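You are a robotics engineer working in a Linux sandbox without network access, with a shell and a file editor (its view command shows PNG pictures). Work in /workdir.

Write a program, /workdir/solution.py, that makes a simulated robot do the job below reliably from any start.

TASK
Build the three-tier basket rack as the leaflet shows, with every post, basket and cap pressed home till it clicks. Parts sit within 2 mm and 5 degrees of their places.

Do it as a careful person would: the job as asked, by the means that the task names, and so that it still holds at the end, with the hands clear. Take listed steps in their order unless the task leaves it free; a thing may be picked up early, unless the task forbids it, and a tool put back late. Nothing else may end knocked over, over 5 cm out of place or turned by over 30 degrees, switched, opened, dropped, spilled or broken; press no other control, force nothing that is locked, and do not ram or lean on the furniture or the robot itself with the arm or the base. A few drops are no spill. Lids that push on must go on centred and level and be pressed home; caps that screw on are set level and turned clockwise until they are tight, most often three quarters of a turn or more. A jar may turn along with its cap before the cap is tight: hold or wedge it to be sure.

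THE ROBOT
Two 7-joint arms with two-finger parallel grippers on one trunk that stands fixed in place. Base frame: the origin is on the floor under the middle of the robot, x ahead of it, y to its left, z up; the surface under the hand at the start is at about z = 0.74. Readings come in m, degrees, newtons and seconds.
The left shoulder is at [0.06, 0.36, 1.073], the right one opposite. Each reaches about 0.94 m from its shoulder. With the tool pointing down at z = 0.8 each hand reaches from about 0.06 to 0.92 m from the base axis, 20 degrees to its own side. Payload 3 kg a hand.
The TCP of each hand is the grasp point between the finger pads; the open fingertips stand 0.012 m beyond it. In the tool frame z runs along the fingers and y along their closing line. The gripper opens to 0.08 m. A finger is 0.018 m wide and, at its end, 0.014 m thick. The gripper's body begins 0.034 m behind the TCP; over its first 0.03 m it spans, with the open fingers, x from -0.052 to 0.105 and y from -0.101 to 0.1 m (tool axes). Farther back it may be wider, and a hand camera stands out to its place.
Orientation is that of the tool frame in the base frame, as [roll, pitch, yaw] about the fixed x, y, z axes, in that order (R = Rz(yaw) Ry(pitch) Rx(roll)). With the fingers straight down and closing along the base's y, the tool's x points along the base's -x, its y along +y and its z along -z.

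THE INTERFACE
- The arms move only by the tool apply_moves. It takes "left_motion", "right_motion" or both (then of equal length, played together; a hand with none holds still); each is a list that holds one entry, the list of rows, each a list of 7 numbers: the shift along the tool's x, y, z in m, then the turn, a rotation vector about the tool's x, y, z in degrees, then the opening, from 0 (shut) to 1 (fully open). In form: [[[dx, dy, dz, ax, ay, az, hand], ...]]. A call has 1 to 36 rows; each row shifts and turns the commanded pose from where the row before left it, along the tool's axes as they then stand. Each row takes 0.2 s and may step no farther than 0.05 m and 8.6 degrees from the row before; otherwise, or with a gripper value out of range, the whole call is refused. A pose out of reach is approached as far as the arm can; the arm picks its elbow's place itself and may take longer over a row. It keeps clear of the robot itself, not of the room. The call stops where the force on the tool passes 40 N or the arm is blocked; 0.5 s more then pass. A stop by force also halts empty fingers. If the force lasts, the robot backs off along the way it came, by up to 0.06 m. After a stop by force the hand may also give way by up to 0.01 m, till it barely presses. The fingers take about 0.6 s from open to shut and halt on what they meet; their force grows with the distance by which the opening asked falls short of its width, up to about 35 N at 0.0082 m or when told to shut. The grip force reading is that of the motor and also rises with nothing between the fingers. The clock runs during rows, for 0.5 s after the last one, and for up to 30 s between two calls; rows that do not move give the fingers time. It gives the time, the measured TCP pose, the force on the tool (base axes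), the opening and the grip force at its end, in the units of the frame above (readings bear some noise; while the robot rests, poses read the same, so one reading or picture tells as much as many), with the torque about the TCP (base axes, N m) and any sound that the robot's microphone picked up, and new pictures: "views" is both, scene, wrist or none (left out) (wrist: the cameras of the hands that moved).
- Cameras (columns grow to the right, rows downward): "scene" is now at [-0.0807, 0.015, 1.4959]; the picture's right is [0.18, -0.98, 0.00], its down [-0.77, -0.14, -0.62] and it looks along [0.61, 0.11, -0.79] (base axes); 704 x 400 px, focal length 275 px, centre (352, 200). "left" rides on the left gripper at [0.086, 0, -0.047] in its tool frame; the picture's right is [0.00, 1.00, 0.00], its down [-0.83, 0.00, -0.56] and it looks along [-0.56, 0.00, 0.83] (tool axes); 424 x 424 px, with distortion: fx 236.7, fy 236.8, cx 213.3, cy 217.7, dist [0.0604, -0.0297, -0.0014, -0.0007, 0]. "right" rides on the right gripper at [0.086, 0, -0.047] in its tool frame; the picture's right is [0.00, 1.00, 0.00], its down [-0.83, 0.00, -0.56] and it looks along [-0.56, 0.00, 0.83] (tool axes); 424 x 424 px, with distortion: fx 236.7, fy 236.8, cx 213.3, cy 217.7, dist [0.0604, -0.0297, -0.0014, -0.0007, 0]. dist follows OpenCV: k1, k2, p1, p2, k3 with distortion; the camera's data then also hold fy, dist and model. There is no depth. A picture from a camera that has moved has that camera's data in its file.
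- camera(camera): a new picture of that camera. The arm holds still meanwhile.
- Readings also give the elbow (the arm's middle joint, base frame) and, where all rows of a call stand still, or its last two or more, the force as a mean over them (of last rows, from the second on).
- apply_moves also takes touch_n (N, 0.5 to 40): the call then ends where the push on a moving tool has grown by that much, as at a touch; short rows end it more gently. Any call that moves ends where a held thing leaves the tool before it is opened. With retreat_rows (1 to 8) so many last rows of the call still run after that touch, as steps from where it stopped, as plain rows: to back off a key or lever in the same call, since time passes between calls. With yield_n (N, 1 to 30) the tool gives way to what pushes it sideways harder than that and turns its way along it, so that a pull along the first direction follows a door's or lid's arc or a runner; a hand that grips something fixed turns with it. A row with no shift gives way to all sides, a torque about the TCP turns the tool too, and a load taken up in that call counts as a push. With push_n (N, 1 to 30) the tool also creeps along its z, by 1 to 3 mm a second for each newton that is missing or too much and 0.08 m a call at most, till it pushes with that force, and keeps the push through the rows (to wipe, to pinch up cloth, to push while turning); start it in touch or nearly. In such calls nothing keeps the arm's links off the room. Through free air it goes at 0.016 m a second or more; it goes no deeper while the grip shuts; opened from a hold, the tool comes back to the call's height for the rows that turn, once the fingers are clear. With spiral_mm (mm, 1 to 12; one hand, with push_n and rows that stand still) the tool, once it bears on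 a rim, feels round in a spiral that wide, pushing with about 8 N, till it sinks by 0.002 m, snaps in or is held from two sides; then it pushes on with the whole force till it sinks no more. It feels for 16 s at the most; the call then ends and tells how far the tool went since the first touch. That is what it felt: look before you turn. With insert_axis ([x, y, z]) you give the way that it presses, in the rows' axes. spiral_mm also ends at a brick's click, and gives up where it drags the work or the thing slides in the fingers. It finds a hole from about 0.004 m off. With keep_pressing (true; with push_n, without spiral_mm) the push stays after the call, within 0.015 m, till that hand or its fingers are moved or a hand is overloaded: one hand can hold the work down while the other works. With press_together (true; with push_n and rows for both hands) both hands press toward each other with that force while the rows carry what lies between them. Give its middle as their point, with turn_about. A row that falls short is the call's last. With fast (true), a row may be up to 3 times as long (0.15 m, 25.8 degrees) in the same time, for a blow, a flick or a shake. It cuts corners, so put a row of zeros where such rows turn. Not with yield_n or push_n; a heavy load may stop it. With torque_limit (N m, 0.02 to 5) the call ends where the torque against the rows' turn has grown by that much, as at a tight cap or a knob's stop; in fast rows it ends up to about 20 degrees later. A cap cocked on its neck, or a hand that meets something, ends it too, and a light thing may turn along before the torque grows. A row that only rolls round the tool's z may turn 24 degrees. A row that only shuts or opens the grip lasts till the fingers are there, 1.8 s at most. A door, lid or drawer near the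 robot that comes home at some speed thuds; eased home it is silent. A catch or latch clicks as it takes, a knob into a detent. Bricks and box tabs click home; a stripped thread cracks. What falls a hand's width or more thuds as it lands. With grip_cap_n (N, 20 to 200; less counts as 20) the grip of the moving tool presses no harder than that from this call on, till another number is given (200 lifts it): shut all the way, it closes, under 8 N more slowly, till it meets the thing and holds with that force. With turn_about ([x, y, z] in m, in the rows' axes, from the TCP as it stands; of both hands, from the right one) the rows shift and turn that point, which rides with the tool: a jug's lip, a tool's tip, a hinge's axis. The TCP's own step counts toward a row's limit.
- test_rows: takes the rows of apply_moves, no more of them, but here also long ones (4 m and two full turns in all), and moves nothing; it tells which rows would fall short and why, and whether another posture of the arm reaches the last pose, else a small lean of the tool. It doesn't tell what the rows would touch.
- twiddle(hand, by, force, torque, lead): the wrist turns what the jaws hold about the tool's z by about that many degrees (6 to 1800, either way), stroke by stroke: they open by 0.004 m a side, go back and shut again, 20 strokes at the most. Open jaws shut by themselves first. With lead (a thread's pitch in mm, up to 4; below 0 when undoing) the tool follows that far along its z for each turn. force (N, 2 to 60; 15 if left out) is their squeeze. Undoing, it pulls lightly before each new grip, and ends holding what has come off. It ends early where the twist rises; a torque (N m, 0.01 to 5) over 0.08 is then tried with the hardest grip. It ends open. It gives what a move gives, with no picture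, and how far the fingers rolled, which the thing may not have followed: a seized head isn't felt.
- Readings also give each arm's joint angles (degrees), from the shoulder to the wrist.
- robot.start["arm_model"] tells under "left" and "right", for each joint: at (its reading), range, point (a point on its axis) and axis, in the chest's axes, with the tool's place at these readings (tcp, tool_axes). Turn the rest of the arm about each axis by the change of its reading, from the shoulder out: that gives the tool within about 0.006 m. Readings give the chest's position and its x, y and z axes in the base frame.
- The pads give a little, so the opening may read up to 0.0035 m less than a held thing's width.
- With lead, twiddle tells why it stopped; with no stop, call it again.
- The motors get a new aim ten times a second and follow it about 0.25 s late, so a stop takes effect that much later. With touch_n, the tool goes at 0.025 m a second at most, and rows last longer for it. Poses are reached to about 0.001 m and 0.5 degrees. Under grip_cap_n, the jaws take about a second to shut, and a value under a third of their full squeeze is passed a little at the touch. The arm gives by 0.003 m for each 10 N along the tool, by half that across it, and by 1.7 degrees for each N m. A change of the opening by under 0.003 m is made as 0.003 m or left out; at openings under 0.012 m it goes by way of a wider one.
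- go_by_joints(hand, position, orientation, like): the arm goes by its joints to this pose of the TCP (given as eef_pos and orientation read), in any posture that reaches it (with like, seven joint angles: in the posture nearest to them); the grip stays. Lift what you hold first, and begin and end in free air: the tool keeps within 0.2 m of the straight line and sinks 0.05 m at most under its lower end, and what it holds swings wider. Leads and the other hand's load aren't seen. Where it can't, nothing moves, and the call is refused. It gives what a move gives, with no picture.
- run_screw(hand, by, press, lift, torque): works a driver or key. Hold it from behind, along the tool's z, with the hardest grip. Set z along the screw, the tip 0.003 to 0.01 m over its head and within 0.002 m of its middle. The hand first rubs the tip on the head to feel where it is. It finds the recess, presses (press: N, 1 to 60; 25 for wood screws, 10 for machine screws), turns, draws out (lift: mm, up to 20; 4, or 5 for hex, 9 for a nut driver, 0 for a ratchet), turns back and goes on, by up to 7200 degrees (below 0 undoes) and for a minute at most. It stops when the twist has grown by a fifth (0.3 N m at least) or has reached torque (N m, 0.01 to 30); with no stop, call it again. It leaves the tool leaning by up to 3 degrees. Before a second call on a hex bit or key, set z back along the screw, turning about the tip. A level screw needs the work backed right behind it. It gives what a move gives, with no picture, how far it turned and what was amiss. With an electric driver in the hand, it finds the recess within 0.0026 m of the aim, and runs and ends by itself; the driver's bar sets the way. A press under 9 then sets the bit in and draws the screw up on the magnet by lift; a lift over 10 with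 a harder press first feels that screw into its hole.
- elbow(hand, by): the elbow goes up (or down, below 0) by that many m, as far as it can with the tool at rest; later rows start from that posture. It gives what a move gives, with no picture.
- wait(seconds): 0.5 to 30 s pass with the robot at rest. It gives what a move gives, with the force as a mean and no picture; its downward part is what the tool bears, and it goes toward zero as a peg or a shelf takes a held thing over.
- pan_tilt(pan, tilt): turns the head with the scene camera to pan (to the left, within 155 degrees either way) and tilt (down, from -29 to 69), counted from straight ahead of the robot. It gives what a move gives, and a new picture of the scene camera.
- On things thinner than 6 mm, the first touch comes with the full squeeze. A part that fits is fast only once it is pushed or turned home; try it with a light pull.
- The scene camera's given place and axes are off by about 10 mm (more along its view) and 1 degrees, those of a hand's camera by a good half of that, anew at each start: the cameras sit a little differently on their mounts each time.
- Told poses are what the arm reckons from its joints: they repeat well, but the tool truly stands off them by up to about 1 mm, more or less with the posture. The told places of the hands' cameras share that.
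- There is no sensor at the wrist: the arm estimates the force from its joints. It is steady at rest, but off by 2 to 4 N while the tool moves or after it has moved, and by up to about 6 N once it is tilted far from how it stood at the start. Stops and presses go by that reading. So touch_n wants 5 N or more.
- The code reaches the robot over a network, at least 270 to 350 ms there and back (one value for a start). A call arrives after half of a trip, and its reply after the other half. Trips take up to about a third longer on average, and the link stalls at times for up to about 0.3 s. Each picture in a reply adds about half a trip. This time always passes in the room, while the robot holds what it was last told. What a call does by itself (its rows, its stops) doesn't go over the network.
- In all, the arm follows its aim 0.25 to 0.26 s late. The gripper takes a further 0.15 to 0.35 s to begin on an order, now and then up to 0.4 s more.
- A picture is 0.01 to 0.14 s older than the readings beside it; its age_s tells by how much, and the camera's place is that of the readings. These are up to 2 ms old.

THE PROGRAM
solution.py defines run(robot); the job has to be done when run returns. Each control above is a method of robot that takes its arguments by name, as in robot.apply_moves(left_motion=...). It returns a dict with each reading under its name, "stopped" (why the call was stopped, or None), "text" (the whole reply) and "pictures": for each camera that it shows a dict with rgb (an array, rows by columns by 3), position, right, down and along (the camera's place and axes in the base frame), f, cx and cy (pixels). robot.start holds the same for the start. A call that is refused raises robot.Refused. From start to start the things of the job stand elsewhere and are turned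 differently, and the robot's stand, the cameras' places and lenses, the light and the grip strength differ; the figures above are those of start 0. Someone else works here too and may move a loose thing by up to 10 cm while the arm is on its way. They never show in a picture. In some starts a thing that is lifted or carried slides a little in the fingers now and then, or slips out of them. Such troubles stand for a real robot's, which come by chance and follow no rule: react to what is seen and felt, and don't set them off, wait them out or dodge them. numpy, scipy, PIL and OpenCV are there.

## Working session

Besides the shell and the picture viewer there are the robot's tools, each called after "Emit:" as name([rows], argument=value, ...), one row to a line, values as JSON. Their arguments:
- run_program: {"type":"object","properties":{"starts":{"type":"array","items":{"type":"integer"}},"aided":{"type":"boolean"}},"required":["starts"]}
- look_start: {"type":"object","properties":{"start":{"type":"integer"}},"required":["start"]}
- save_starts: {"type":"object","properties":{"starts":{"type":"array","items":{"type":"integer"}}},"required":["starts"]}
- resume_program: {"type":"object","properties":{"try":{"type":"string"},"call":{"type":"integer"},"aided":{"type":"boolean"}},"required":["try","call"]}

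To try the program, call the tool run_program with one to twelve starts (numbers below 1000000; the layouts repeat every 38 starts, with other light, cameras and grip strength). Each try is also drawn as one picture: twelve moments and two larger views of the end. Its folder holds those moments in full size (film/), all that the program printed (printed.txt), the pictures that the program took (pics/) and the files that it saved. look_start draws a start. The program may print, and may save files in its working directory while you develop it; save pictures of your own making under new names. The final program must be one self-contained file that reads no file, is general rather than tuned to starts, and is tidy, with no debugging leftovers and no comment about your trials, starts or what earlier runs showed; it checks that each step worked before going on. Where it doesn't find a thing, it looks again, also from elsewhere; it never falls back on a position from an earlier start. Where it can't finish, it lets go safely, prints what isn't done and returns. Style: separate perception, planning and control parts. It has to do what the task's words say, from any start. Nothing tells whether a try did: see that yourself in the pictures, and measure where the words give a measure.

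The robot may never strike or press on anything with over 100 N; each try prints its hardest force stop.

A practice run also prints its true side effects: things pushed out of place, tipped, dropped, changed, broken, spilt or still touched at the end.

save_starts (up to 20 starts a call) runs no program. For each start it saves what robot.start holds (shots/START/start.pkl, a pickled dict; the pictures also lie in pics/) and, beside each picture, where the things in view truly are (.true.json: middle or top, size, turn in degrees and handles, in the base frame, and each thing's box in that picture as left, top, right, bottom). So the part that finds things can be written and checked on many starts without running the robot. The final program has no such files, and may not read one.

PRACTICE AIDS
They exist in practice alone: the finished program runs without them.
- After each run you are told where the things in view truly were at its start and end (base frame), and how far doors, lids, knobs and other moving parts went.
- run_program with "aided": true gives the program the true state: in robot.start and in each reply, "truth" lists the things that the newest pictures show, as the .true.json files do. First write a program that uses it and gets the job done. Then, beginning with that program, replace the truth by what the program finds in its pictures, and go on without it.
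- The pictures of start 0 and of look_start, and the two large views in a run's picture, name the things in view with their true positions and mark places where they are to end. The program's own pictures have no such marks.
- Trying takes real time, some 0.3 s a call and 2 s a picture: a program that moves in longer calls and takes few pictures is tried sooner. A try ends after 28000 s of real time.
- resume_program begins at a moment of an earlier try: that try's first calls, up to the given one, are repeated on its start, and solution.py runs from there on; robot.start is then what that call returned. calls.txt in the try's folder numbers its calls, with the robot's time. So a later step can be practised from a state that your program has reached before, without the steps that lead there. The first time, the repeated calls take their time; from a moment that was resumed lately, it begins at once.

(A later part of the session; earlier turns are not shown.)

Emit:
run_program(starts=[2,3,5,8,9,10,12,14,15,17,18,21])

```text
start 2: the program ran to its end; ended at 635 s after 341 calls; force stops 0; side effects: none; picture: runs/035_start2/film.png
truly, at the start (base frame, m): footed blue basket middle [0.631, 0.067, 0.767], turned 98.0 degrees; white basket divider middle [0.417, 0.363, 0.774], turned -89.0 degrees; white basket divider middle [0.444, -0.239, 0.774], turned -95.0 degrees; pink basket middle [0.631, 0.358, 0.772], turned 8.0 degrees; yellow basket middle [0.641, -0.249, 0.772], turned -106.0 degrees; grey post middle [0.474, 0.455, 0.793], turned 91.0 degrees; grey post middle [0.475, 0.395, 0.793], turned 91.0 degrees; grey post middle [0.476, 0.335, 0.793], turned 91.0 degrees; grey post middle [0.477, 0.275, 0.793], turned 91.0 degrees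; grey post middle [0.509, -0.154, 0.793], turned 85.0 degrees; grey post middle [0.504, -0.214, 0.793], turned 85.0 degrees; grey post middle [0.499, -0.274, 0.793], turned 85.0 degrees; grey post middle [0.494, -0.334, 0.793], turned 85.0 degrees; grey dome cap middle [0.563, 0.488, 0.761], turned -100.0 degrees; grey dome cap middle [0.436, 0.275, 0.761], turned 38.0 degrees; grey dome cap middle [0.412, 0.01, 0.752], turned 20.0 degrees
truly, at the end (base frame, m): footed blue basket middle [0.591, 0.064, 0.767], turned 91.0 degrees; white basket divider middle [0.411, 0.368, 0.774], turned -89.0 degrees; white basket divider middle [0.444, -0.239, 0.774], turned -95.0 degrees; pink basket middle [0.624, 0.362, 0.772], turned 8.0 degrees; yellow basket middle [0.641, -0.249, 0.772], turned -106.0 degrees; grey post middle [0.527, 0.166, 0.826], turned 72.0 degrees; grey post middle [0.461, -0.091, 0.756], turned -22.0 degrees; grey post middle [0.469, 0.339, 0.793], turned 91.0 degrees; grey post middle [0.651, 0.169, 0.826], turned 117.0 degrees; grey post middle [0.655, -0.039, 0.826], turned 76.0 degrees; grey post middle [0.504, -0.214, 0.793], turned 85.0 degrees; grey post middle [0.499, -0.274, 0.793], turned 85.0 degrees; grey post middle [0.494, -0.334, 0.793], turned 85.0 degrees; grey dome cap middle [0.558, 0.492, 0.761], turned -101.0 degrees; grey dome cap middle [0.429, 0.279, 0.761], turned 38.0 degrees; grey dome cap middle [0.412, 0.01, 0.752], turned 20.0 degrees
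Trying again: the blue basket slipped out of the fingers.
Trying again: the post slipped out of the fingers.
Trying again: there is no room to put the post down.
Trying again: the rack was not seen.
Trying again: the rack was not seen.
Trying again: the rack was not seen.
Trying again: the rack was not seen.
Not done: post, pink, post, post, post, post, yellow, cap, cap, cap, cap, divider, divider.

start 3: the program ran to its end; ended at 893 s after 486 calls; force stops 0; side effects: rack middle on the floor; picture: runs/035_start3/film.png
truly, at the start (base frame, m): footed blue basket middle [0.628, 0.101, 0.767], turned -128.0 degrees; white basket divider middle [0.43, 0.401, 0.774], turned -89.0 degrees; white basket divider middle [0.451, -0.203, 0.774], turned -95.0 degrees; pink basket middle [0.667, 0.437, 0.772], turned 29.0 degrees; yellow basket middle [0.668, -0.201, 0.772], turned 162.0 degrees; grey post middle [0.487, 0.492, 0.793], turned 91.0 degrees; grey post middle [0.488, 0.432, 0.793], turned 91.0 degrees; grey post middle [0.489, 0.372, 0.793], turned 91.0 degrees; grey post middle [0.49, 0.312, 0.793], turned 91.0 degrees; grey post middle [0.518, -0.119, 0.793], turned 85.0 degrees; grey post middle [0.512, -0.179, 0.793], turned 85.0 degrees; grey post middle [0.506, -0.238, 0.793], turned 85.0 degrees; grey post middle [0.501, -0.298, 0.793], turned 85.0 degrees; grey dome cap middle [0.402, 0.555, 0.752], turned -13.0 degrees; grey dome cap middle [0.416, 0.277, 0.761], turned 132.0 degrees; grey dome cap middle [0.453, 0.089, 0.752], turned -161.0 degrees
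truly, at the end (base frame, m): footed blue basket middle [0.623, 0.097, 0.767], turned 91.0 degrees; white basket divider middle [0.43, 0.401, 0.774], turned -89.0 degrees; white basket divider middle [0.451, -0.203, 0.774], turned -95.0 degrees; pink basket middle [0.294, 0.346, 0.023], turned -109.0 degrees; yellow basket middle [0.668, -0.201, 0.772], turned 162.0 degrees; grey post middle [0.558, 0.199, 0.826], turned 72.0 degrees; grey post middle [0.488, 0.432, 0.793], turned 91.0 degrees; grey post middle [0.489, 0.372, 0.793], turned 91.0 degrees; grey post middle [0.682, 0.202, 0.826], turned 77.0 degrees; grey post middle [0.687, -0.006, 0.826], turned 76.0 degrees; grey post middle [0.512, -0.179, 0.793], turned 85.0 degrees; grey post middle [0.506, -0.238, 0.793], turned 85.0 degrees; grey post middle [0.563, -0.008, 0.826], turned 76.0 degrees; grey dome cap middle [0.402, 0.555, 0.752], turned -13.0 degrees; grey dome cap middle [0.416, 0.277, 0.761], turned 132.0 degrees; grey dome cap middle [0.453, 0.089, 0.752], turned -161.0 degrees
Trying again: the blue basket slipped out of the fingers.
Trying again: the post slipped out of the fingers.
Trying again: the pink basket slipped out of the fingers.
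Trying again: the pink basket slipped out of the fingers.
Trying again: no pink basket was found.
Trying again: no pink basket was found.
Trying again: no pink basket was found.
Not done: pink, post, post, post, post, yellow, cap, cap, cap, cap, divider, divider.

start 5: the program ran to its end; ended at 1609 s after 833 calls; force stops 1, the hardest at 40 N; side effects: none; picture: runs/035_start5/film.png
truly, at the start (base frame, m): footed blue basket middle [0.736, 0.105, 0.767], turned 4.0 degrees; white basket divider middle [0.521, 0.358, 0.774], turned -85.0 degrees; white basket divider middle [0.534, -0.26, 0.774], turned -90.0 degrees; pink basket middle [0.766, 0.369, 0.772], turned -160.0 degrees; yellow basket middle [0.755, -0.245, 0.772], turned -38.0 degrees; grey post middle [0.571, 0.452, 0.793], turned 95.0 degrees; grey post middle [0.576, 0.393, 0.793], turned 95.0 degrees; grey post middle [0.581, 0.333, 0.793], turned 95.0 degrees; grey post middle [0.586, 0.273, 0.793], turned 95.0 degrees; grey post middle [0.593, -0.17, 0.793], turned 90.0 degrees; grey post middle [0.592, -0.23, 0.793], turned 90.0 degrees; grey post middle [0.592, -0.29, 0.793], turned 90.0 degrees; grey post middle [0.592, -0.35, 0.793], turned 90.0 degrees; grey dome cap middle [0.49, 0.394, 0.761], turned 81.0 degrees; grey dome cap middle [0.576, 0.493, 0.761], turned -144.0 degrees; grey dome cap middle [0.511, -0.109, 0.752], turned -71.0 degrees
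truly, at the end (base frame, m): footed blue basket middle [0.526, 0.054, 0.767], turned -88.0 degrees; white basket divider middle [0.536, 0.379, 0.774], turned -89.0 degrees; white basket divider middle [0.534, -0.26, 0.774], turned -90.0 degrees; pink basket middle [0.526, 0.054, 0.859], turned 92.0 degrees; yellow basket middle [0.832, 0.005, 0.763], turned -92.0 degrees; grey post middle [0.584, 0.16, 0.914], turned -157.0 degrees; grey post middle [0.46, 0.156, 0.826], turned 106.0 degrees; grey post middle [0.591, -0.048, 0.914], turned -2.0 degrees; grey post middle [0.591, -0.048, 0.826], turned 157.0 degrees; grey post middle [0.46, 0.156, 0.914], turned 72.0 degrees; grey post middle [0.467, -0.052, 0.914], turned 156.0 degrees; grey post middle [0.467, -0.052, 0.826], turned 112.0 degrees; grey dome cap middle [0.464, 0.396, 0.752], turned 108.0 degrees; grey dome cap middle [0.593, 0.508, 0.761], turned -148.0 degrees; grey dome cap middle [0.706, -0.42, 0.752], turned -10.0 degrees; grey dome cap middle [0.586, -0.389, 0.761], turned -100.0 degrees
Trying again: the post slipped out of the fingers.
Trying again: the post slipped out of the fingers.
Trying again: the fingers missed the post.
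Trying again: the yellow basket slipped out of the fingers.
Trying again: the yellow basket slipped out of the fingers.
Trying again: the yellow basket is not where it was.
Trying again: the yellow basket is not where it was.
Trying again: the yellow basket is not where it was.
Not done: yellow, cap, cap, cap, cap, divider, divider.

start 8: the program ran to its end; ended at 1347 s after 718 calls; force stops 0; side effects: none; picture: runs/035_start8/film.png
truly, at the start (base frame, m): footed blue basket middle [0.678, -0.065, 0.767], turned -22.0 degrees; white basket divider middle [0.508, 0.257, 0.774], turned -98.0 degrees; white basket divider middle [0.466, -0.36, 0.774], turned -87.0 degrees; pink basket middle [0.691, 0.204, 0.772], turned 85.0 degrees; yellow basket middle [0.715, -0.398, 0.772], turned 166.0 degrees; grey post middle [0.579, 0.338, 0.793], turned 82.0 degrees; grey post middle [0.57, 0.279, 0.793], turned 82.0 degrees; grey post middle [0.562, 0.219, 0.793], turned 82.0 degrees; grey post middle [0.553, 0.16, 0.793], turned 82.0 degrees; grey post middle [0.519, -0.266, 0.793], turned 93.0 degrees; grey post middle [0.522, -0.326, 0.793], turned 93.0 degrees; grey post middle [0.525, -0.386, 0.793], turned 93.0 degrees; grey post middle [0.528, -0.446, 0.793], turned 93.0 degrees; grey dome cap middle [0.432, 0.255, 0.752], turned 148.0 degrees; grey dome cap middle [0.471, 0.193, 0.761], turned -76.0 degrees; grey dome cap middle [0.509, -0.077, 0.752], turned 117.0 degrees
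truly, at the end (base frame, m): footed blue basket middle [0.676, -0.05, 0.767], turned -80.0 degrees; white basket divider middle [0.508, 0.257, 0.774], turned -98.0 degrees; white basket divider middle [0.466, -0.36, 0.774], turned -87.0 degrees; pink basket middle [0.676, -0.05, 0.859], turned 100.0 degrees; yellow basket middle [0.676, -0.05, 0.947], turned 100.0 degrees; grey post middle [0.597, 0.041, 0.914], turned -77.0 degrees; grey post middle [0.719, 0.063, 0.914], turned 62.0 degrees; grey post middle [0.597, 0.041, 0.826], turned 42.0 degrees; grey post middle [0.719, 0.063, 0.826], turned 42.0 degrees; grey post middle [0.756, -0.142, 0.826], turned 153.0 degrees; grey post middle [0.634, -0.164, 0.826], turned 153.0 degrees; grey post middle [0.634, -0.164, 0.914], turned 114.0 degrees; grey post middle [0.756, -0.142, 0.914], turned 158.0 degrees; grey dome cap middle [0.432, 0.255, 0.752], turned 148.0 degrees; grey dome cap middle [0.471, 0.193, 0.761], turned -76.0 degrees; grey dome cap middle [0.733, -0.254, 0.752], turned -153.0 degrees
Trying again: the blue basket slipped out of the fingers.
Trying again: the blue basket is not where it was.
Trying again: the pink basket slipped out of the fingers.
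Trying again: the pink basket slipped out of the fingers.
Trying again: the rack does not stay in place.
Trying again: the rack does not stay in place.
Trying again: the post slipped out of the fingers.
The robot refused a call: stop
Not done: cap, cap, cap, cap, divider, divider.

start 9: the program ran to its end; ended at 835 s after 447 calls; force stops 2, the hardest at 40 N; side effects: none; picture: runs/035_start9/film.png
truly, at the start (base frame, m): footed blue basket middle [0.693, -0.01, 0.767], turned -86.0 degrees; white basket divider middle [0.527, 0.309, 0.774], turned -99.0 degrees; white basket divider middle [0.532, -0.305, 0.774], turned -90.0 degrees; pink basket middle [0.748, 0.302, 0.772], turned -74.0 degrees; yellow basket middle [0.789, -0.312, 0.772], turned -167.0 degrees; grey post middle [0.598, 0.389, 0.793], turned 81.0 degrees; grey post middle [0.589, 0.33, 0.793], turned 81.0 degrees; grey post middle [0.58, 0.27, 0.793], turned 81.0 degrees; grey post middle [0.571, 0.211, 0.793], turned 81.0 degrees; grey post middle [0.59, -0.215, 0.793], turned 90.0 degrees; grey post middle [0.59, -0.275, 0.793], turned 90.0 degrees; grey post middle [0.59, -0.335, 0.793], turned 90.0 degrees; grey post middle [0.59, -0.395, 0.793], turned 90.0 degrees; grey dome cap middle [0.597, 0.422, 0.761], turned 77.0 degrees; grey dome cap middle [0.496, 0.178, 0.761], turned 66.0 degrees; grey dome cap middle [0.513, -0.04, 0.752], turned -41.0 degrees
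truly, at the end (base frame, m): footed blue basket middle [0.788, 0.014, 0.767], turned -115.0 degrees; white basket divider middle [0.527, 0.309, 0.774], turned -99.0 degrees; white basket divider middle [0.532, -0.305, 0.774], turned -90.0 degrees; pink basket middle [0.788, 0.014, 0.859], turned -115.0 degrees; yellow basket middle [0.829, 0.0, 0.92], turned -66.0 degrees; grey post middle [0.889, 0.081, 0.914], turned 7.0 degrees; grey post middle [0.777, 0.135, 0.914], turned 36.0 degrees; grey post middle [0.777, 0.135, 0.826], turned 6.0 degrees; grey post middle [0.889, 0.081, 0.826], turned 7.0 degrees; grey post middle [0.8, -0.107, 0.826], turned 129.0 degrees; grey post middle [0.688, -0.053, 0.914], turned 85.0 degrees; grey post middle [0.8, -0.107, 0.914], turned 130.0 degrees; grey post middle [0.688, -0.053, 0.826], turned 85.0 degrees; grey dome cap middle [0.597, 0.423, 0.761], turned 77.0 degrees; grey dome cap middle [0.496, 0.178, 0.761], turned 66.0 degrees; grey dome cap middle [0.513, -0.04, 0.752], turned -41.0 degrees
Trying again: the yellow basket slipped out of the fingers.
Trying again: the yellow basket slipped out of the fingers.
Trying again: the yellow basket cannot be grasped.
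Trying again: the left arm met something on its way.
Trying again: the left arm met something on its way.
Not done: yellow, cap, cap, cap, cap, divider, divider.

start 10: the program ran to its end; ended at 1254 s after 646 calls; force stops 0; side effects: none; picture: runs/035_start10/film.png
truly, at the start (base frame, m): footed blue basket middle [0.588, -0.028, 0.767], turned 11.0 degrees; white basket divider middle [0.482, 0.305, 0.774], turned -90.0 degrees; white basket divider middle [0.492, -0.317, 0.774], turned -91.0 degrees; pink basket middle [0.746, 0.334, 0.771], turned 77.0 degrees; yellow basket middle [0.746, -0.31, 0.772], turned -103.0 degrees; grey post middle [0.54, 0.395, 0.793], turned 90.0 degrees; grey post middle [0.54, 0.335, 0.793], turned 90.0 degrees; grey post middle [0.54, 0.275, 0.793], turned 90.0 degrees; grey post middle [0.54, 0.215, 0.793], turned 90.0 degrees; grey post middle [0.551, -0.228, 0.793], turned 89.0 degrees; grey post middle [0.55, -0.288, 0.793], turned 89.0 degrees; grey post middle [0.55, -0.348, 0.793], turned 89.0 degrees; grey post middle [0.549, -0.408, 0.793], turned 89.0 degrees; grey dome cap middle [0.507, 0.171, 0.761], turned -152.0 degrees; grey dome cap middle [0.438, 0.193, 0.752], turned 169.0 degrees; grey dome cap middle [0.475, -0.199, 0.761], turned 109.0 degrees
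truly, at the end (base frame, m): footed blue basket middle [0.675, -0.008, 0.767], turned 89.0 degrees; white basket divider middle [0.482, 0.305, 0.774], turned -90.0 degrees; white basket divider middle [0.492, -0.317, 0.774], turned -91.0 degrees; pink basket middle [0.675, -0.008, 0.859], turned 89.0 degrees; yellow basket middle [0.675, -0.008, 0.947], turned -91.0 degrees; grey post middle [0.615, 0.097, 0.914], turned 69.0 degrees; grey post middle [0.615, 0.097, 0.826], turned 114.0 degrees; grey post middle [0.736, -0.112, 0.826], turned 153.0 degrees; grey post middle [0.736, -0.112, 0.914], turned 108.0 degrees; grey post middle [0.612, -0.111, 0.914], turned 151.0 degrees; grey post middle [0.612, -0.111, 0.826], turned 109.0 degrees; grey dome cap middle [0.507, 0.171, 0.761], turned -152.0 degrees; grey dome cap middle [0.438, 0.193, 0.752], turned 169.0 degrees; grey dome cap middle [0.474, -0.199, 0.761], turned 109.0 degrees; grey dome cap middle [0.464, -0.451, 0.761], turned -19.0 degrees; pink basket board middle [0.595, 0.305, 0.751], turned -90.0 degrees
Trying again: the post slipped out of the fingers.
Trying again: the post slipped out of the fingers.
Trying again: the pink basket slipped out of the fingers.
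Trying again: the pink basket slipped out of the fingers.
The robot refused a call: stop
Not done: cap, cap, cap, cap, divider, divider.

start 12: the program ran to its end; ended at 1024 s after 540 calls; force stops 0; side effects: none; picture: runs/035_start12/film.png
truly, at the start (base frame, m): footed blue basket middle [0.527, 0.063, 0.767], turned -20.0 degrees; white basket divider middle [0.443, 0.345, 0.774], turned -89.0 degrees; white basket divider middle [0.448, -0.231, 0.774], turned -85.0 degrees; pink basket middle [0.66, 0.346, 0.772], turned -19.0 degrees; yellow basket middle [0.683, -0.263, 0.772], turned -176.0 degrees; grey post middle [0.5, 0.436, 0.793], turned 91.0 degrees; grey post middle [0.501, 0.376, 0.793], turned 91.0 degrees; grey post middle [0.502, 0.316, 0.793], turned 91.0 degrees; grey post middle [0.502, 0.256, 0.793], turned 91.0 degrees; grey post middle [0.498, -0.136, 0.793], turned 95.0 degrees; grey post middle [0.503, -0.196, 0.793], turned 95.0 degrees; grey post middle [0.508, -0.256, 0.793], turned 95.0 degrees; grey post middle [0.513, -0.316, 0.793], turned 95.0 degrees; grey dome cap middle [0.387, 0.272, 0.752], turned -89.0 degrees; grey dome cap middle [0.388, 0.353, 0.752], turned -107.0 degrees; grey dome cap middle [0.463, -0.127, 0.761], turned 95.0 degrees
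truly, at the end (base frame, m): footed blue basket middle [0.64, 0.058, 0.767], turned -92.0 degrees; white basket divider middle [0.443, 0.346, 0.774], turned -89.0 degrees; white basket divider middle [0.448, -0.231, 0.774], turned -85.0 degrees; pink basket middle [0.64, 0.058, 0.859], turned -92.0 degrees; yellow basket middle [0.64, 0.058, 0.947], turned 88.0 degrees; grey post middle [0.582, 0.164, 0.914], turned 69.0 degrees; grey post middle [0.582, 0.164, 0.826], turned 114.0 degrees; grey post middle [0.706, 0.159, 0.914], turned 67.0 degrees; grey post middle [0.706, 0.159, 0.826], turned 114.0 degrees; grey post middle [0.699, -0.049, 0.826], turned 142.0 degrees; grey post middle [0.575, -0.044, 0.914], turned 114.0 degrees; grey post middle [0.699, -0.049, 0.914], turned 143.0 degrees; grey post middle [0.575, -0.044, 0.826], turned 143.0 degrees; grey dome cap middle [0.387, 0.272, 0.752], turned -89.0 degrees; grey dome cap middle [0.388, 0.353, 0.752], turned -107.0 degrees; grey dome cap middle [0.463, -0.127, 0.761], turned 95.0 degrees
Trying again: the post slipped out of the fingers.
Trying again: the pink basket slipped out of the fingers.
Trying again: the pink basket slipped out of the fingers.
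Trying again: the pink basket is not where it was.
The robot refused a call: stop
Not done: cap, cap, cap, cap, divider, divider.

start 14: the program ran to its end; ended at 805 s after 413 calls; force stops 0; side effects: none; picture: runs/035_start14/film.png
truly, at the start (base frame, m): footed blue basket middle [0.606, 0.027, 0.767], turned 175.0 degrees; white basket divider middle [0.49, 0.372, 0.774], turned -92.0 degrees; white basket divider middle [0.482, -0.255, 0.774], turned -90.0 degrees; pink basket middle [0.73, 0.3, 0.772], turned -45.0 degrees; yellow basket middle [0.739, -0.269, 0.772], turned 129.0 degrees; grey post middle [0.552, 0.46, 0.793], turned 88.0 degrees; grey post middle [0.549, 0.4, 0.793], turned 88.0 degrees; grey post middle [0.547, 0.34, 0.793], turned 88.0 degrees; grey post middle [0.545, 0.28, 0.793], turned 88.0 degrees; grey post middle [0.54, -0.165, 0.793], turned 90.0 degrees; grey post middle [0.54, -0.225, 0.793], turned 90.0 degrees; grey post middle [0.54, -0.285, 0.793], turned 90.0 degrees; grey post middle [0.54, -0.345, 0.793], turned 90.0 degrees; grey dome cap middle [0.44, 0.41, 0.752], turned 67.0 degrees; grey dome cap middle [0.538, 0.239, 0.761], turned -6.0 degrees; grey dome cap middle [0.436, -0.135, 0.752], turned 22.0 degrees
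truly, at the end (base frame, m): footed blue basket middle [0.511, 0.066, 0.767], turned -90.0 degrees; white basket divider middle [0.49, 0.372, 0.774], turned -92.0 degrees; white basket divider middle [0.482, -0.255, 0.774], turned -90.0 degrees; pink basket middle [0.499, 0.079, 0.833], turned -115.0 degrees; yellow basket middle [0.739, -0.269, 0.772], turned 129.0 degrees; grey post middle [0.552, 0.46, 0.793], turned 88.0 degrees; grey post middle [0.549, 0.4, 0.793], turned 88.0 degrees; grey post middle [0.45, 0.171, 0.826], turned 37.0 degrees; grey post middle [0.573, -0.038, 0.826], turned 155.0 degrees; grey post middle [0.54, -0.225, 0.793], turned 90.0 degrees; grey post middle [0.54, -0.285, 0.793], turned 90.0 degrees; grey post middle [0.449, -0.037, 0.826], turned 154.0 degrees; grey dome cap middle [0.44, 0.41, 0.752], turned 67.0 degrees; grey dome cap middle [0.555, 0.54, 0.752], turned 115.0 degrees; grey dome cap middle [0.436, -0.135, 0.752], turned 22.0 degrees; grey dome cap middle [0.553, -0.402, 0.752], turned -93.0 degrees
Trying again: the pink basket slipped out of the fingers.
Trying again: the pink basket slipped out of the fingers.
Trying again: the pink basket is not where it was.
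Trying again: the pink basket is not where it was.
Trying again: the pink basket is not where it was.
Not done: pink, post, post, post, post, yellow, cap, cap, cap, cap, divider, divider.

start 15: the program ran to its end; ended at 1037 s after 531 calls; force stops 0; side effects: none; picture: runs/035_start15/film.png
truly, at the start (base frame, m): footed blue basket middle [0.654, 0.1, 0.767], turned 179.0 degrees; white basket divider middle [0.53, 0.361, 0.774], turned -86.0 degrees; white basket divider middle [0.545, -0.264, 0.774], turned -90.0 degrees; pink basket middle [0.737, 0.376, 0.772], turned -90.0 degrees; yellow basket middle [0.806, -0.294, 0.772], turned 157.0 degrees; grey post middle [0.582, 0.455, 0.793], turned 94.0 degrees; grey post middle [0.586, 0.395, 0.793], turned 94.0 degrees; grey post middle [0.59, 0.335, 0.793], turned 94.0 degrees; grey post middle [0.595, 0.275, 0.793], turned 94.0 degrees; grey post middle [0.603, -0.174, 0.793], turned 90.0 degrees; grey post middle [0.603, -0.234, 0.793], turned 90.0 degrees; grey post middle [0.604, -0.294, 0.793], turned 90.0 degrees; grey post middle [0.604, -0.354, 0.793], turned 90.0 degrees; grey dome cap middle [0.516, 0.492, 0.761], turned -92.0 degrees; grey dome cap middle [0.509, 0.28, 0.761], turned -170.0 degrees; grey dome cap middle [0.552, -0.02, 0.752], turned -7.0 degrees
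truly, at the end (base frame, m): footed blue basket middle [0.553, 0.052, 0.767], turned 90.0 degrees; white basket divider middle [0.53, 0.361, 0.774], turned -86.0 degrees; white basket divider middle [0.546, -0.264, 0.774], turned -90.0 degrees; pink basket middle [0.553, 0.052, 0.859], turned -90.0 degrees; yellow basket middle [0.553, 0.052, 0.947], turned 90.0 degrees; grey post middle [0.491, 0.156, 0.826], turned 104.0 degrees; grey post middle [0.491, 0.156, 0.914], turned 75.0 degrees; grey post middle [0.616, -0.052, 0.826], turned 110.0 degrees; grey post middle [0.492, -0.052, 0.914], turned 110.0 degrees; grey post middle [0.492, -0.052, 0.826], turned 156.0 degrees; grey post middle [0.616, -0.052, 0.914], turned 110.0 degrees; grey dome cap middle [0.516, 0.492, 0.761], turned -92.0 degrees; grey dome cap middle [0.509, 0.28, 0.761], turned -170.0 degrees; grey dome cap middle [0.676, -0.423, 0.752], turned 82.0 degrees; grey dome cap middle [0.485, -0.236, 0.752], turned -75.0 degrees
Trying again: the pink basket slipped out of the fingers.
Trying again: the pink basket slipped out of the fingers.
Trying again: the yellow basket slipped out of the fingers.
Trying again: the yellow basket slipped out of the fingers.
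The robot refused a call: stop
Not done: cap, cap, cap, cap, divider, divider.

start 17: the program ran to its end; ended at 812 s after 441 calls; force stops 0; side effects: none; picture: runs/035_start17/film.png
truly, at the start (base frame, m): footed blue basket middle [0.566, 0.01, 0.767], turned 3.0 degrees; white basket divider middle [0.492, 0.325, 0.774], turned -94.0 degrees; white basket divider middle [0.482, -0.305, 0.774], turned -90.0 degrees; pink basket middle [0.732, 0.256, 0.772], turned -21.0 degrees; yellow basket middle [0.747, -0.314, 0.771], turned -3.0 degrees; grey post middle [0.557, 0.41, 0.793], turned 86.0 degrees; grey post middle [0.552, 0.351, 0.793], turned 86.0 degrees; grey post middle [0.548, 0.291, 0.793], turned 86.0 degrees; grey post middle [0.543, 0.231, 0.793], turned 86.0 degrees; grey post middle [0.54, -0.215, 0.793], turned 90.0 degrees; grey post middle [0.54, -0.275, 0.793], turned 90.0 degrees; grey post middle [0.54, -0.335, 0.793], turned 90.0 degrees; grey post middle [0.54, -0.395, 0.793], turned 90.0 degrees; grey dome cap middle [0.437, 0.263, 0.752], turned -114.0 degrees; grey dome cap middle [0.486, 0.155, 0.752], turned 122.0 degrees; grey dome cap middle [0.521, -0.156, 0.752], turned -8.0 degrees
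truly, at the end (base frame, m): footed blue basket middle [0.531, 0.015, 0.767], turned 90.0 degrees; white basket divider middle [0.492, 0.325, 0.774], turned -94.0 degrees; white basket divider middle [0.482, -0.305, 0.774], turned -90.0 degrees; pink basket middle [0.803, 0.011, 0.763], turned -88.0 degrees; yellow basket middle [0.747, -0.314, 0.771], turned -3.0 degrees; grey post middle [0.557, 0.411, 0.793], turned 86.0 degrees; grey post middle [0.468, 0.118, 0.826], turned 36.0 degrees; grey post middle [0.548, 0.291, 0.793], turned 86.0 degrees; grey post middle [0.592, 0.119, 0.826], turned 37.0 degrees; grey post middle [0.593, -0.089, 0.826], turned 156.0 degrees; grey post middle [0.54, -0.275, 0.793], turned 90.0 degrees; grey post middle [0.54, -0.335, 0.793], turned 90.0 degrees; grey post middle [0.469, -0.09, 0.826], turned 110.0 degrees; grey dome cap middle [0.437, 0.263, 0.752], turned -114.0 degrees; grey dome cap middle [0.486, 0.155, 0.752], turned 122.0 degrees; grey dome cap middle [0.749, -0.481, 0.752], turned 67.0 degrees
Trying again: the pink basket slipped out of the fingers.
Trying again: the pink basket is not where it was.
Trying again: the pink basket is not where it was.
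Trying again: the pink basket is not where it was.
Trying again: the pink basket is not where it was.
Not done: pink, post, post, post, post, yellow, cap, cap, cap, cap, divider, divider.

start 18: the program ran to its end; ended at 1148 s after 618 calls; force stops 0; side effects: none; picture: runs/035_start18/film.png
truly, at the start (base frame, m): footed blue basket middle [0.675, -0.009, 0.767], turned -7.0 degrees; white basket divider middle [0.478, 0.296, 0.774], turned -90.0 degrees; white basket divider middle [0.475, -0.293, 0.774], turned -93.0 degrees; pink basket middle [0.728, 0.309, 0.772], turned 59.0 degrees; yellow basket middle [0.72, -0.245, 0.772], turned -28.0 degrees; grey post middle [0.535, 0.387, 0.793], turned 90.0 degrees; grey post middle [0.535, 0.327, 0.793], turned 90.0 degrees; grey post middle [0.536, 0.267, 0.793], turned 90.0 degrees; grey post middle [0.536, 0.207, 0.793], turned 90.0 degrees; grey post middle [0.537, -0.206, 0.793], turned 87.0 degrees; grey post middle [0.534, -0.266, 0.793], turned 87.0 degrees; grey post middle [0.531, -0.326, 0.793], turned 87.0 degrees; grey post middle [0.528, -0.386, 0.793], turned 87.0 degrees; grey dome cap middle [0.522, 0.452, 0.752], turned 60.0 degrees; grey dome cap middle [0.494, -0.068, 0.752], turned 72.0 degrees; grey dome cap middle [0.442, -0.409, 0.761], turned 120.0 degrees
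truly, at the end (base frame, m): footed blue basket middle [0.67, 0.026, 0.767], turned 87.0 degrees; white basket divider middle [0.478, 0.296, 0.774], turned -90.0 degrees; white basket divider middle [0.475, -0.293, 0.774], turned -93.0 degrees; pink basket middle [0.67, 0.026, 0.859], turned 87.0 degrees; yellow basket middle [0.67, 0.026, 0.947], turned -93.0 degrees; grey post middle [0.613, 0.132, 0.914], turned 68.0 degrees; grey post middle [0.613, 0.132, 0.826], turned 68.0 degrees; grey post middle [0.727, -0.081, 0.826], turned 74.0 degrees; grey post middle [0.603, -0.075, 0.826], turned 75.0 degrees; grey post middle [0.603, -0.075, 0.914], turned 104.0 degrees; grey post middle [0.727, -0.081, 0.914], turned 74.0 degrees; grey dome cap middle [0.522, 0.452, 0.752], turned 60.0 degrees; grey dome cap middle [0.494, -0.068, 0.752], turned 72.0 degrees; grey dome cap middle [0.442, -0.409, 0.761], turned 120.0 degrees; yellow basket board middle [0.587, -0.299, 0.751], turned -93.0 degrees; pink basket board middle [0.591, 0.297, 0.751], turned -90.0 degrees
Trying again: the blue basket slipped out of the fingers.
Trying again: the pink basket slipped out of the fingers.
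Trying again: the pink basket slipped out of the fingers.
Trying again: the post slipped out of the fingers.
Trying again: the yellow basket slipped out of the fingers.
The robot refused a call: stop
Not done: cap, cap, cap, cap, divider, divider.

start 21: the program ran to its end; ended at 888 s after 462 calls; force stops 0; side effects: none; picture: runs/035_start21/film.png
truly, at the start (base frame, m): footed blue basket middle [0.632, 0.024, 0.767], turned 107.0 degrees; white basket divider middle [0.432, 0.355, 0.774], turned -90.0 degrees; white basket divider middle [0.455, -0.274, 0.774], turned -89.0 degrees; pink basket middle [0.62, 0.317, 0.772], turned -79.0 degrees; yellow basket middle [0.674, -0.29, 0.772], turned 59.0 degrees; grey post middle [0.49, 0.445, 0.793], turned 90.0 degrees; grey post middle [0.49, 0.385, 0.793], turned 90.0 degrees; grey post middle [0.49, 0.325, 0.793], turned 90.0 degrees; grey post middle [0.49, 0.265, 0.793], turned 90.0 degrees; grey post middle [0.511, -0.183, 0.793], turned 91.0 degrees; grey post middle [0.512, -0.243, 0.793], turned 91.0 degrees; grey post middle [0.513, -0.303, 0.793], turned 91.0 degrees; grey post middle [0.514, -0.363, 0.793], turned 91.0 degrees; grey dome cap middle [0.409, 0.466, 0.761], turned -147.0 degrees; grey dome cap middle [0.567, 0.502, 0.752], turned 96.0 degrees; grey dome cap middle [0.416, -0.094, 0.752], turned 134.0 degrees
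truly, at the end (base frame, m): footed blue basket middle [0.592, 0.029, 0.767], turned 91.0 degrees; white basket divider middle [0.432, 0.355, 0.774], turned -90.0 degrees; white basket divider middle [0.455, -0.274, 0.774], turned -89.0 degrees; pink basket middle [0.592, 0.029, 0.859], turned -89.0 degrees; yellow basket middle [0.592, 0.029, 0.947], turned 91.0 degrees; grey post middle [0.527, 0.132, 0.914], turned 71.0 degrees; grey post middle [0.527, 0.132, 0.826], turned 116.0 degrees; grey post middle [0.656, -0.073, 0.826], turned 157.0 degrees; grey post middle [0.656, -0.073, 0.914], turned 112.0 degrees; grey post middle [0.532, -0.076, 0.826], turned 157.0 degrees; grey post middle [0.532, -0.076, 0.914], turned 112.0 degrees; grey dome cap middle [0.409, 0.466, 0.761], turned -147.0 degrees; grey dome cap middle [0.567, 0.502, 0.752], turned 96.0 degrees; grey dome cap middle [0.416, -0.094, 0.752], turned 134.0 degrees; grey dome cap middle [0.365, -0.364, 0.751], turned 85.0 degrees; pink basket board middle [0.545, 0.355, 0.751], turned -90.0 degrees
Trying again: the pink basket slipped out of the fingers.
Trying again: the pink basket slipped out of the fingers.
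Trying again: the yellow basket slipped out of the fingers.
The robot refused a call: stop
Not done: cap, cap, cap, cap, divider, divider.
```

```bash
cd /workdir/dev; cat > /tmp/ends.py <<'EOF'
import sys,glob
from PIL import Image
import numpy as np
ims=[]
for r in sys.argv[1:]:
    f=sorted(glob.glob(f'/workdir/runs/{r}/film/*.png'))[-1]; im=Image.open(f).convert('RGB'); ims.append(np.array(im.resize((640,int(640*im.size[1]/im.size[0])))))
while len(ims)%3: ims.append(ims[0]*0)
Image.fromarray(np.vstack([np.hstack(ims[i:i+3]) for i in range(0,len(ims),3)])).save('/tmp/m1.png')
EOF
python3 /tmp/ends.py 035_start{2,3,5,9,14,17}; cd ../runs; for s in 2 3 5 8 9 10 12 14 15 17 18 21; do echo "== $s"; grep -E "INJECT|pick (blue|pink|yellow)|shift" 035_start$s/log.txt | cut -c1-90 | awk '{printf "%s ; ",$0}' | tr -s ' ' | sed 's/ | 0.0 0.0//g' | cut -c1-700; echo; done
```

```text
== 2
 153 pick blue (631.1 66.1 750.0 98.3) ; 177 INJECT blue [0.523 0.066 0.864] ; 270 pick blue (582.5 23.6 750.0 107.0) ; 384 INJECT post [0.491 0.32 0.942] ; 

== 3
 143 pick blue (628.4 100.4 750.1 | -0.8 0.4 51.8) ; 161 INJECT blue [0.608 0.129 0.864] ; 251 pick blue (625.2 72.9 750.3 | -0.4 0.0 25.9) ; 297 INJECT post [0.618 0.24 0.898] ; 504 pick pink (666.9 435.8 750.0 29.3) ; 521 INJECT pink [0.63 0.471 0.924] ; 612 pick pink (672.7 437.3 750.0 31.1) ; 631 INJECT pink [0.576 0.144 0.968] ; 

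== 5
 167 pick blue (736.7 105.1 749.6 5.1) ; 364 pick pink (765.2 368.6 749.6 20.3) ; 437 INJECT post [0.617 0.156 0.984] ; 565 INJECT post [0.596 0.261 0.904] ; 814 shift pink [ 2.00000000e-01 -1.11022302e-16 0.00000000e+00] ; 814 pick pink (553.4 51.9 837.6 -89.9) ; 966 shift pink [-8.00000000e-02 -1.11022302e-16 0.00000000e+00] ; 966 pick pink (754.5 52.9 837.6 -89.5) ; 1143 pick yellow (755.2 -242.5 750.2 | -0.3 0.0 142.1) ; 1164 INJECT yellow [ 0.712 -0.297 0.975] ; 1254 pick yellow (754.0 -243.2 750.7 141.8) ; 1276 INJECT yellow [0.728 0.053 1.043] ; 1372 shift pink [-1.40000000e-01 -1.11022302e-16 0.00000000e+00] ; 1372 pick pink (672.2 52.3 837.6 -89.2) ; 1399 pick yellow (810.4 -12.7 74

== 8
 174 pick blue (680.2 -66.2 749.4 | 0.1 -0.4 157.9) ; 195 INJECT blue [ 0.437 -0.05 0.833] ; 288 pick blue (538.8 -49.1 749.6 103.5) ; 399 pick blue (602.4 -49.7 749.6 103.1) ; 565 pick pink (691.0 203.8 749.6 85.5) ; 583 INJECT pink [0.594 0.158 0.954] ; 675 pick pink (680.9 180.3 749.6 76.2) ; 693 INJECT pink [0.536 0.078 0.969] ; 780 pick pink (626.3 17.3 749.6 43.0) ; 953 INJECT post [0.522 0.063 0.984] ; 1148 shift pink [ 2.00000000e-01 -1.11022302e-16 0.00000000e+00] ; 1148 pick pink (477.6 -49.6 837.6 101.0) ; 1281 pick yellow (715.2 -400.3 750.3 | -0.5 0.1 166.1) ; 

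== 9
 151 pick blue (694.4 -10.3 750.0 94.6) ; 320 pick pink (751.0 300.4 749.9 | 0.3 0.3 106.4) ; 500 pick yellow (791.6 -310.5 750.0 13.1) ; 513 INJECT yellow [ 0.774 -0.246 1.02 ] ; 608 pick yellow (802.6 -310.1 750.0 14.8) ; 637 INJECT yellow [0.623 0.002 1.006] ; 728 pick yellow (890.3 95.2 750.0 13.9) ; 818 pick yellow (891.4 149.8 750.0 10.8) ; 826 pick yellow (891.4 149.8 750.0 10.8) ; 

== 10
 141 pick blue (590.6 -25.2 749.8 | -0.1 0.0 11.2) ; 300 INJECT post [ 0.595 -0.111 0.899] ; 489 INJECT post [ 0.566 -0.032 0.881] ; 635 pick pink (750.0 337.4 750.1 76.8) ; 655 INJECT pink [0.686 0.299 0.919] ; 771 pick pink (715.8 309.2 750.1 84.8) ; 786 INJECT pink [0.656 0.29 0.94 ] ; 897 pick pink (716.8 307.4 750.1 84.3) ; 1053 shift pink [ 1.00000000e-01 -1.11022302e-16 0.00000000e+00] ; 1053 pick pink (658.5 -9.2 838.1 89.9) ; 1147 shift pink [-8.00000000e-02 -1.11022302e-16 0.00000000e+00] ; 1147 pick pink (757.4 -5.9 838.1 89.7) ; 1206 pick yellow (750.5 -311.3 750.1 76.9) ; 

== 12
 139 pick blue (529.1 62.4 750.5 159.5) ; 265 INJECT post [ 0.582 -0.096 0.896] ; 465 pick pink (661.8 345.3 750.5 161.6) ; 482 INJECT pink [0.639 0.271 0.972] ; 573 pick pink (628.5 289.9 750.5 149.7) ; 593 INJECT pink [0.577 0.06 0.97 ] ; 681 pick pink (505.5 114.5 750.5 93.0) ; 777 pick pink (512.0 112.0 750.5 91.5) ; 963 pick yellow (687.2 -262.8 750.5 4.5) ; 

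== 14
 183 pick blue (604.9 33.8 749.9 174.3) ; 351 pick pink (732.0 301.2 749.9 134.8) ; 371 INJECT pink [0.733 0.31 0.909] ; 468 pick pink (733.2 300.3 749.9 134.1) ; 491 INJECT pink [0.45 0.076 0.942] ; 586 pick pink (491.3 81.6 749.9 80.2) ; 684 pick pink (511.9 105.4 749.9 60.0) ; 787 pick pink (515.2 77.7 749.9 64.2) ; 

== 15
 173 pick blue (655.6 101.3 749.0 | 0.1 0.1 179.3) ; 340 pick pink (738.0 375.9 749.4 90.6) ; 360 INJECT pink [0.659 0.343 0.908] ; 450 pick pink (740.3 375.8 749.4 90.8) ; 465 INJECT pink [0.66 0.343 0.896] ; 561 pick pink (741.1 376.9 749.4 91.0) ; 732 pick yellow (810.3 -291.9 749.4 156.7) ; 753 INJECT yellow [ 0.735 -0.248 0.953] ; 858 pick yellow (793.0 -243.2 749.4 148.8) ; 881 INJECT yellow [ 0.714 -0.205 1.046] ; 982 pick yellow (784.5 -200.3 749.4 139.7) ; 

== 17
 143 pick blue (564.4 8.9 751.5 | -0.1 -0.2 3.0) ; 316 pick pink (732.5 256.1 750.0 159.2) ; 356 INJECT pink [0.735 0.008 0.93 ] ; 483 shift blue [-1.20000000e-01 -1.11022302e-16 0.00000000e+00] ; 483 pick blue (655.0 14.3 750.0 90.4) ; 513 pick pink (806.4 18.2 750.0 90.6) ; 602 pick pink (779.1 11.8 750.0 91.3) ; 698 pick pink (777.9 21.1 750.0 91.2) ; 793 pick pink (790.5 -8.5 750.0 92.5) ; 

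== 18
 154 pick blue (678.7 -8.9 746.2 | 0.4 0.1 173.4) ; 179 INJECT blue [0.604 0.012 0.804] ; 273 pick blue (662.5 10.6 749.2 | -0.2 0.8 87.2) ; 418 pick pink (729.8 312.7 748.7 59.5) ; 437 INJECT pink [0.688 0.235 0.968] ; 537 pick pink (750.0 299.8 748.7 62.7) ; 555 INJECT pink [0.7 0.226 0.985] ; 648 pick pink (753.8 253.7 748.7 66.7) ; 801 INJECT post [0.694 0.174 0.984] ; 953 pick yellow (724.9 -250.0 748.7 152.1) ; 974 INJECT yellow [ 0.707 -0.216 1.104] ; 1077 pick yellow (709.1 -175.3 748.7 5.5) ; 

== 21
 150 pick blue (634.8 24.8 749.1 107.1) ; 308 pick pink (618.4 316.4 749.5 | -0.2 -0.1 101.0) ; 329 INJECT pink [0.618 0.198 0.969] ; 423 pick pink (599.2 269.6 749.1 100.6) ; 441 INJECT pink [0.658 0.282 0.954] ; 532 pick pink (594.8 267.3 749.1 100.1) ; 722 pick yellow (675.8 -293.1 749.1 -121.3) ; 742 INJECT yellow [ 0.615 -0.254 0.984] ; 832 pick yellow (678.9 -285.5 749.1 57.6) ; 
```

View /tmp/m1.png

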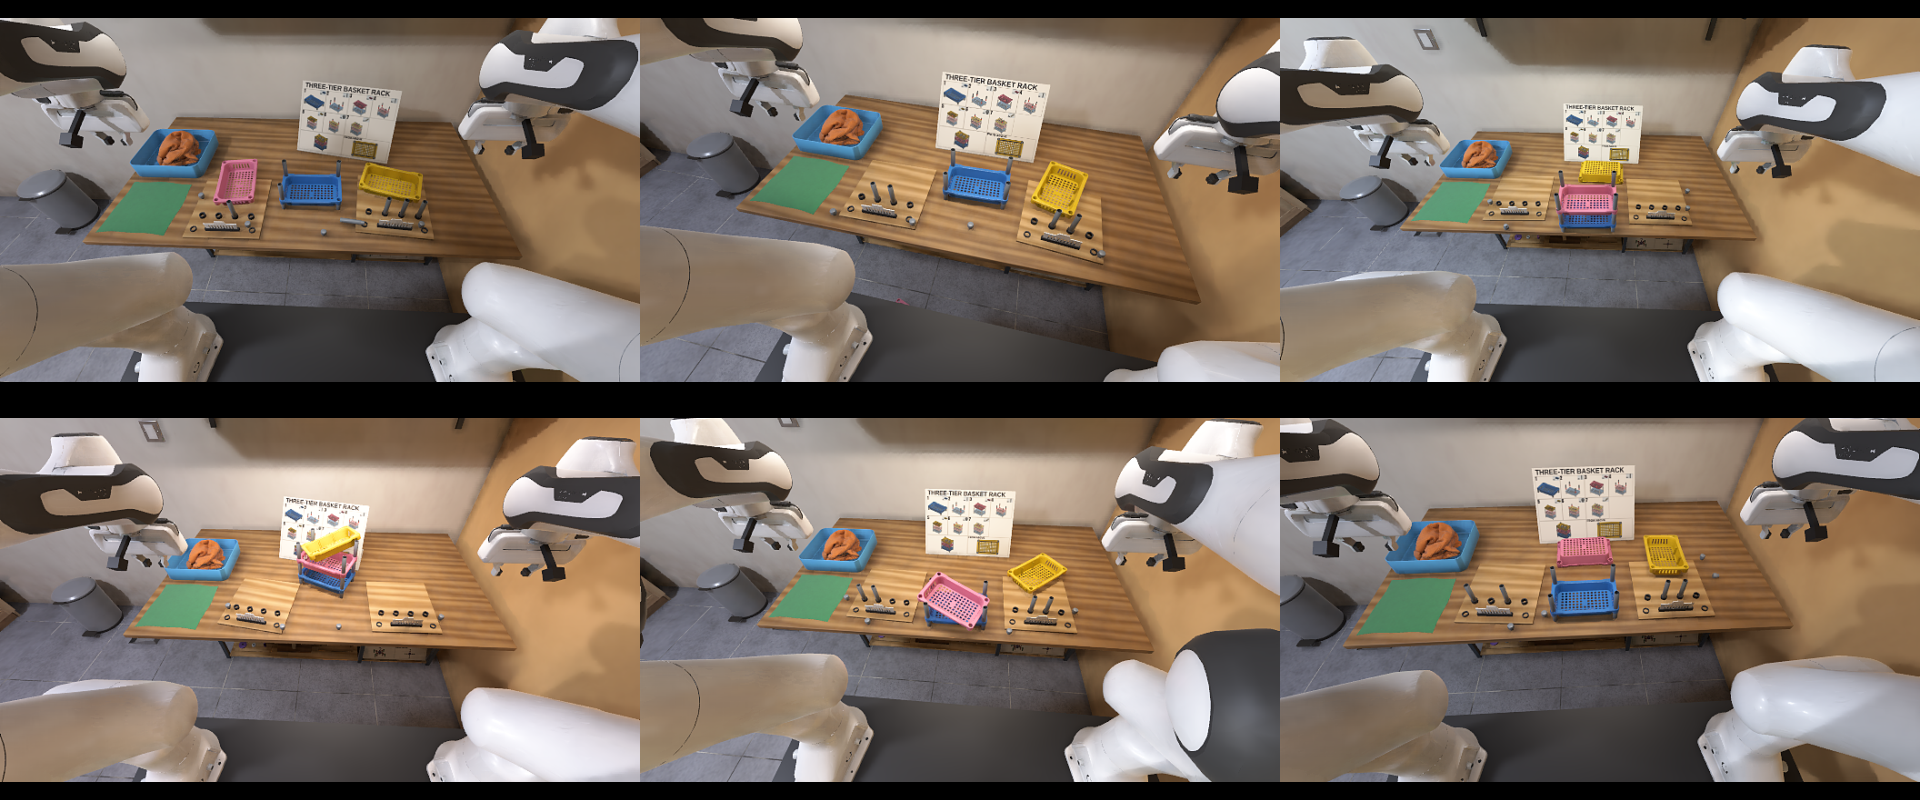

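```bash
cd /workdir/dev; cat lg; ./lg 035_start2 380 640 'cap fits|elbow|spot \[|posts \[|spots \[' | cut -c1-190 | head -60; ./lg 035_start9 720 840 'cap fits|elbow|spot \[|posts \[|spots \[|TEXT' | cut -c1-220
```

```text
#!/bin/bash
# lg run from to [exclude]
awk -v a=$2 -v b=$3 '$1>=a && $1<=b' /workdir/runs/$1/log.txt | grep -v -E "elbow|cap fits|follow|heard snap${4:+|$4}" | cut -c1-130 | awk '{$1=$1};1' | sed 's/-0\.0/0/g; s/ 0\.0/ 0/g'
382 grip post 0162 [-0.1, -0.7, 0.2]
384 fit post left
384 INJECT post [0.491 0.32 0.942]
390 STOP injected drop (491.3 319.9 941.8 | 179.9 0 -156.6) 0
390 TROUBLE the post slipped out of the fingers
424 survey {'post': 5, 'cap': 0, 'divider': 2, 'blue': 0, 'pink': 1, 'yellow': 1} table 0.74 edge 0.351
431 off 2.6 0.1 (420.0 -394.0 1120.0 | 180.0 0 180.0) [1.5, -36.1, -5.8, 145.2, -3.6, 70.7, -1.9]
438 refined pink (629.1 356.3 750.0 | 0 0 8.4) (630.0 358.7 750.2 | -0.4 0.5 8.0)
438 fallen fits post [(0.58, 76, -79), (0.5, 98, -67), (0.83, 120, 2), (0.53, 82, -77), (0.46, 98, 102), (0.42, 79, 111), (0.
450 fallen fits post [(0.33, 101, -44), (0.36, 101, -49), (0.3, 101, -38), (0.36, 119, -67), (0.38, 79, 135), (0.39, 78, 129)
465 fallen fits post [(0.36, 99, -14), (0.35, 103, -30), (0.38, 98, -10), (0.31, 103, -35), (0.38, 82, 166), (0.35, 79, 149),
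474 refined yellow (642.5 -247.7 750.0 | 0 0 74.5) (641.3 -249.1 753.4 | -0.1 -0.4 73.6)
474 fallen fits post [(0.5, 88, -9), (0.5, 80, -9), (0.51, 65, -8), (0.54, 66, -8), (0.53, 91, 172), (0.5, 101, 173), (0.49,
484 fallen fits post [(1.43, 92, -20), (1.43, 92, -20), (1.41, 91, -20), (1.4, 91, -20), (1.55, 89, 160), (1.56, 89, 160), (1
484 stock {'post': 6, 'cap': 4, 'divider': 2, 'blue': 0, 'pink': 1, 'yellow': 1}
484 pick post (471.0 454.0 749.0 | 0 0 0)
484 grasp left fit 06 [0. 0. 0.] 0.151
490 locate post (471.0 454.0 749.0 | 0 0 0) -> (473.7 454.7 749.0 | 0 -0.1 0)
497 grip post 0162 [-0.5, 0.8, 2.5]
499 fit post left
504 slide -0.5
504 held 0.92 (0.0 0 76.8 | 180.0 -0.2 180.0) -> (-0.8 -0.3 76.8 | 179.3 -0.5 -180.0)
504 rack (587.8 64.8 749.8 | 0 0 90.5)
509 poke (0.5 0.1 11.8 | 0 0.2 0.3) [0.2, 0.2, 1.4]
513 poke (-0.7 -0.3 11.8 | 0 0.2 -0.2) [-0.4, -0.2, 1.0]
519 poke (0.8 0.6 1.2 | -0.3 -0.4 0.3) [0.2, -0.8, 1.1]
521 press 20 (524.1 169.2 858.6 | 179.7 1.1 160.5) 0162
525 pick post (507.6 404.0 758.0 | -89.8 1.0 69.8)
525 grasp left set down 19.25 [-20. 0. 8.] 0.146
531 locate post (507.6 404.0 758.0 | -89.8 1.0 69.8) -> (508.4 403.9 757.4 | -89.6 1.0 69.8)
538 grip post 0155 [0.4, 0.5, 1.0]
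540 slide 0
540 held 0.78 (-67.6 0 9.8 | 180.0 89.5 180.0) -> (-68.1 0.8 9.4 | -174.2 89.8 -174.2)
540 TROUBLE there is no room to put the post down
543 fit post left
550 slide 0
550 held 0.53 (-68.1 0.8 9.4 | -174.2 89.8 -174.2) -> (-70.7 0.1 3.5 | 6.8 85.2 6.8)
550 rack not seen
554 rack not seen
560 rack not seen
568 TROUBLE the rack was not seen
570 fit post left
573 off 1.7 1.1 (533.5 -34.2 892.1 | -0.3 -85.3 40.2) [12.5, 59.2, 10.4, 78.1, 62.9, 108.8, 41.5]
573 slide 0
573 held 0.31 (-70.7 0.1 3.5 | 6.8 85.2 6.8) -> (-70.8 0.2 3.1 | 6.1 84.9 6.1)
573 load not seen
573 rack not seen
576 off 2.0 1.1 (534.3 -34.5 993.6 | -11.5 -85.9 51.2) [11.7, 48.2, 10.7, 83.5, 66.6, 111.6, 47.7]
576 rack not seen
578 rack not seen
581 TROUBLE the rack was not seen
584 fit post left
587 off 2.0 1.0 (533.5 -34.2 892.1 | -0.3 -85.3 40.2) [12.7, 58.9, 10.1, 78.6, 63.2, 108.5, 41.4]
587 slide 0
587 held 0.29 (-70.7 0.1 3.5 | 6.8 85.2 6.8) -> (-71.2 0.6 3.5 | 6.6 85.2 6.6)
587 load not seen
587 rack not seen
589 off 1.8 1.0 (533.9 -35.1 993.9 | -10.0 -85.9 50.1) [11.8, 47.8, 10.6, 84.2, 66.8, 111.3, 47.6]
589 rack not seen
592 rack not seen
728 stock {'post': 0, 'cap': 4, 'divider': 2, 'blue': 0, 'pink': 0, 'yellow': 1}
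728 pick yellow (890.3 95.2 750.0 | 0 0 13.9)
728 TROUBLE the yellow basket cannot be grasped
766 survey {'post': 0, 'cap': 0, 'divider': 2, 'blue': 0, 'pink': 0, 'yellow': 1} table 0.74 edge 0.44999999999999996
818 stock {'post': 0, 'cap': 4, 'divider': 2, 'blue': 0, 'pink': 0, 'yellow': 1}
818 pick yellow (891.4 149.8 750.0 | 0 0 10.8)
818 grasp left fit 5.32 [ 11. -10. -0.] 009
824 STOP stopped in row 8 (left hand): the force on the tool passed its limit at 40 N (the readings are from after the stop);
824 TROUBLE the left arm met something on its way
826 pick yellow (891.4 149.8 750.0 | 0 0 10.8)
826 grasp left fit 5.32 [ 11. -10. -0.] 009
828 STOP stopped in row 5 (left hand): the force on the tool passed its limit at 40 N (the readings are from after the stop);
828 TROUBLE the left arm met something on its way
835 off 3.0 0.3 (420.0 466.0 1120.0 | 180.0 0 180.0) [-1.1, -34.1, -12.7, 143.2, -7.7, 70.3, -8.9]
```

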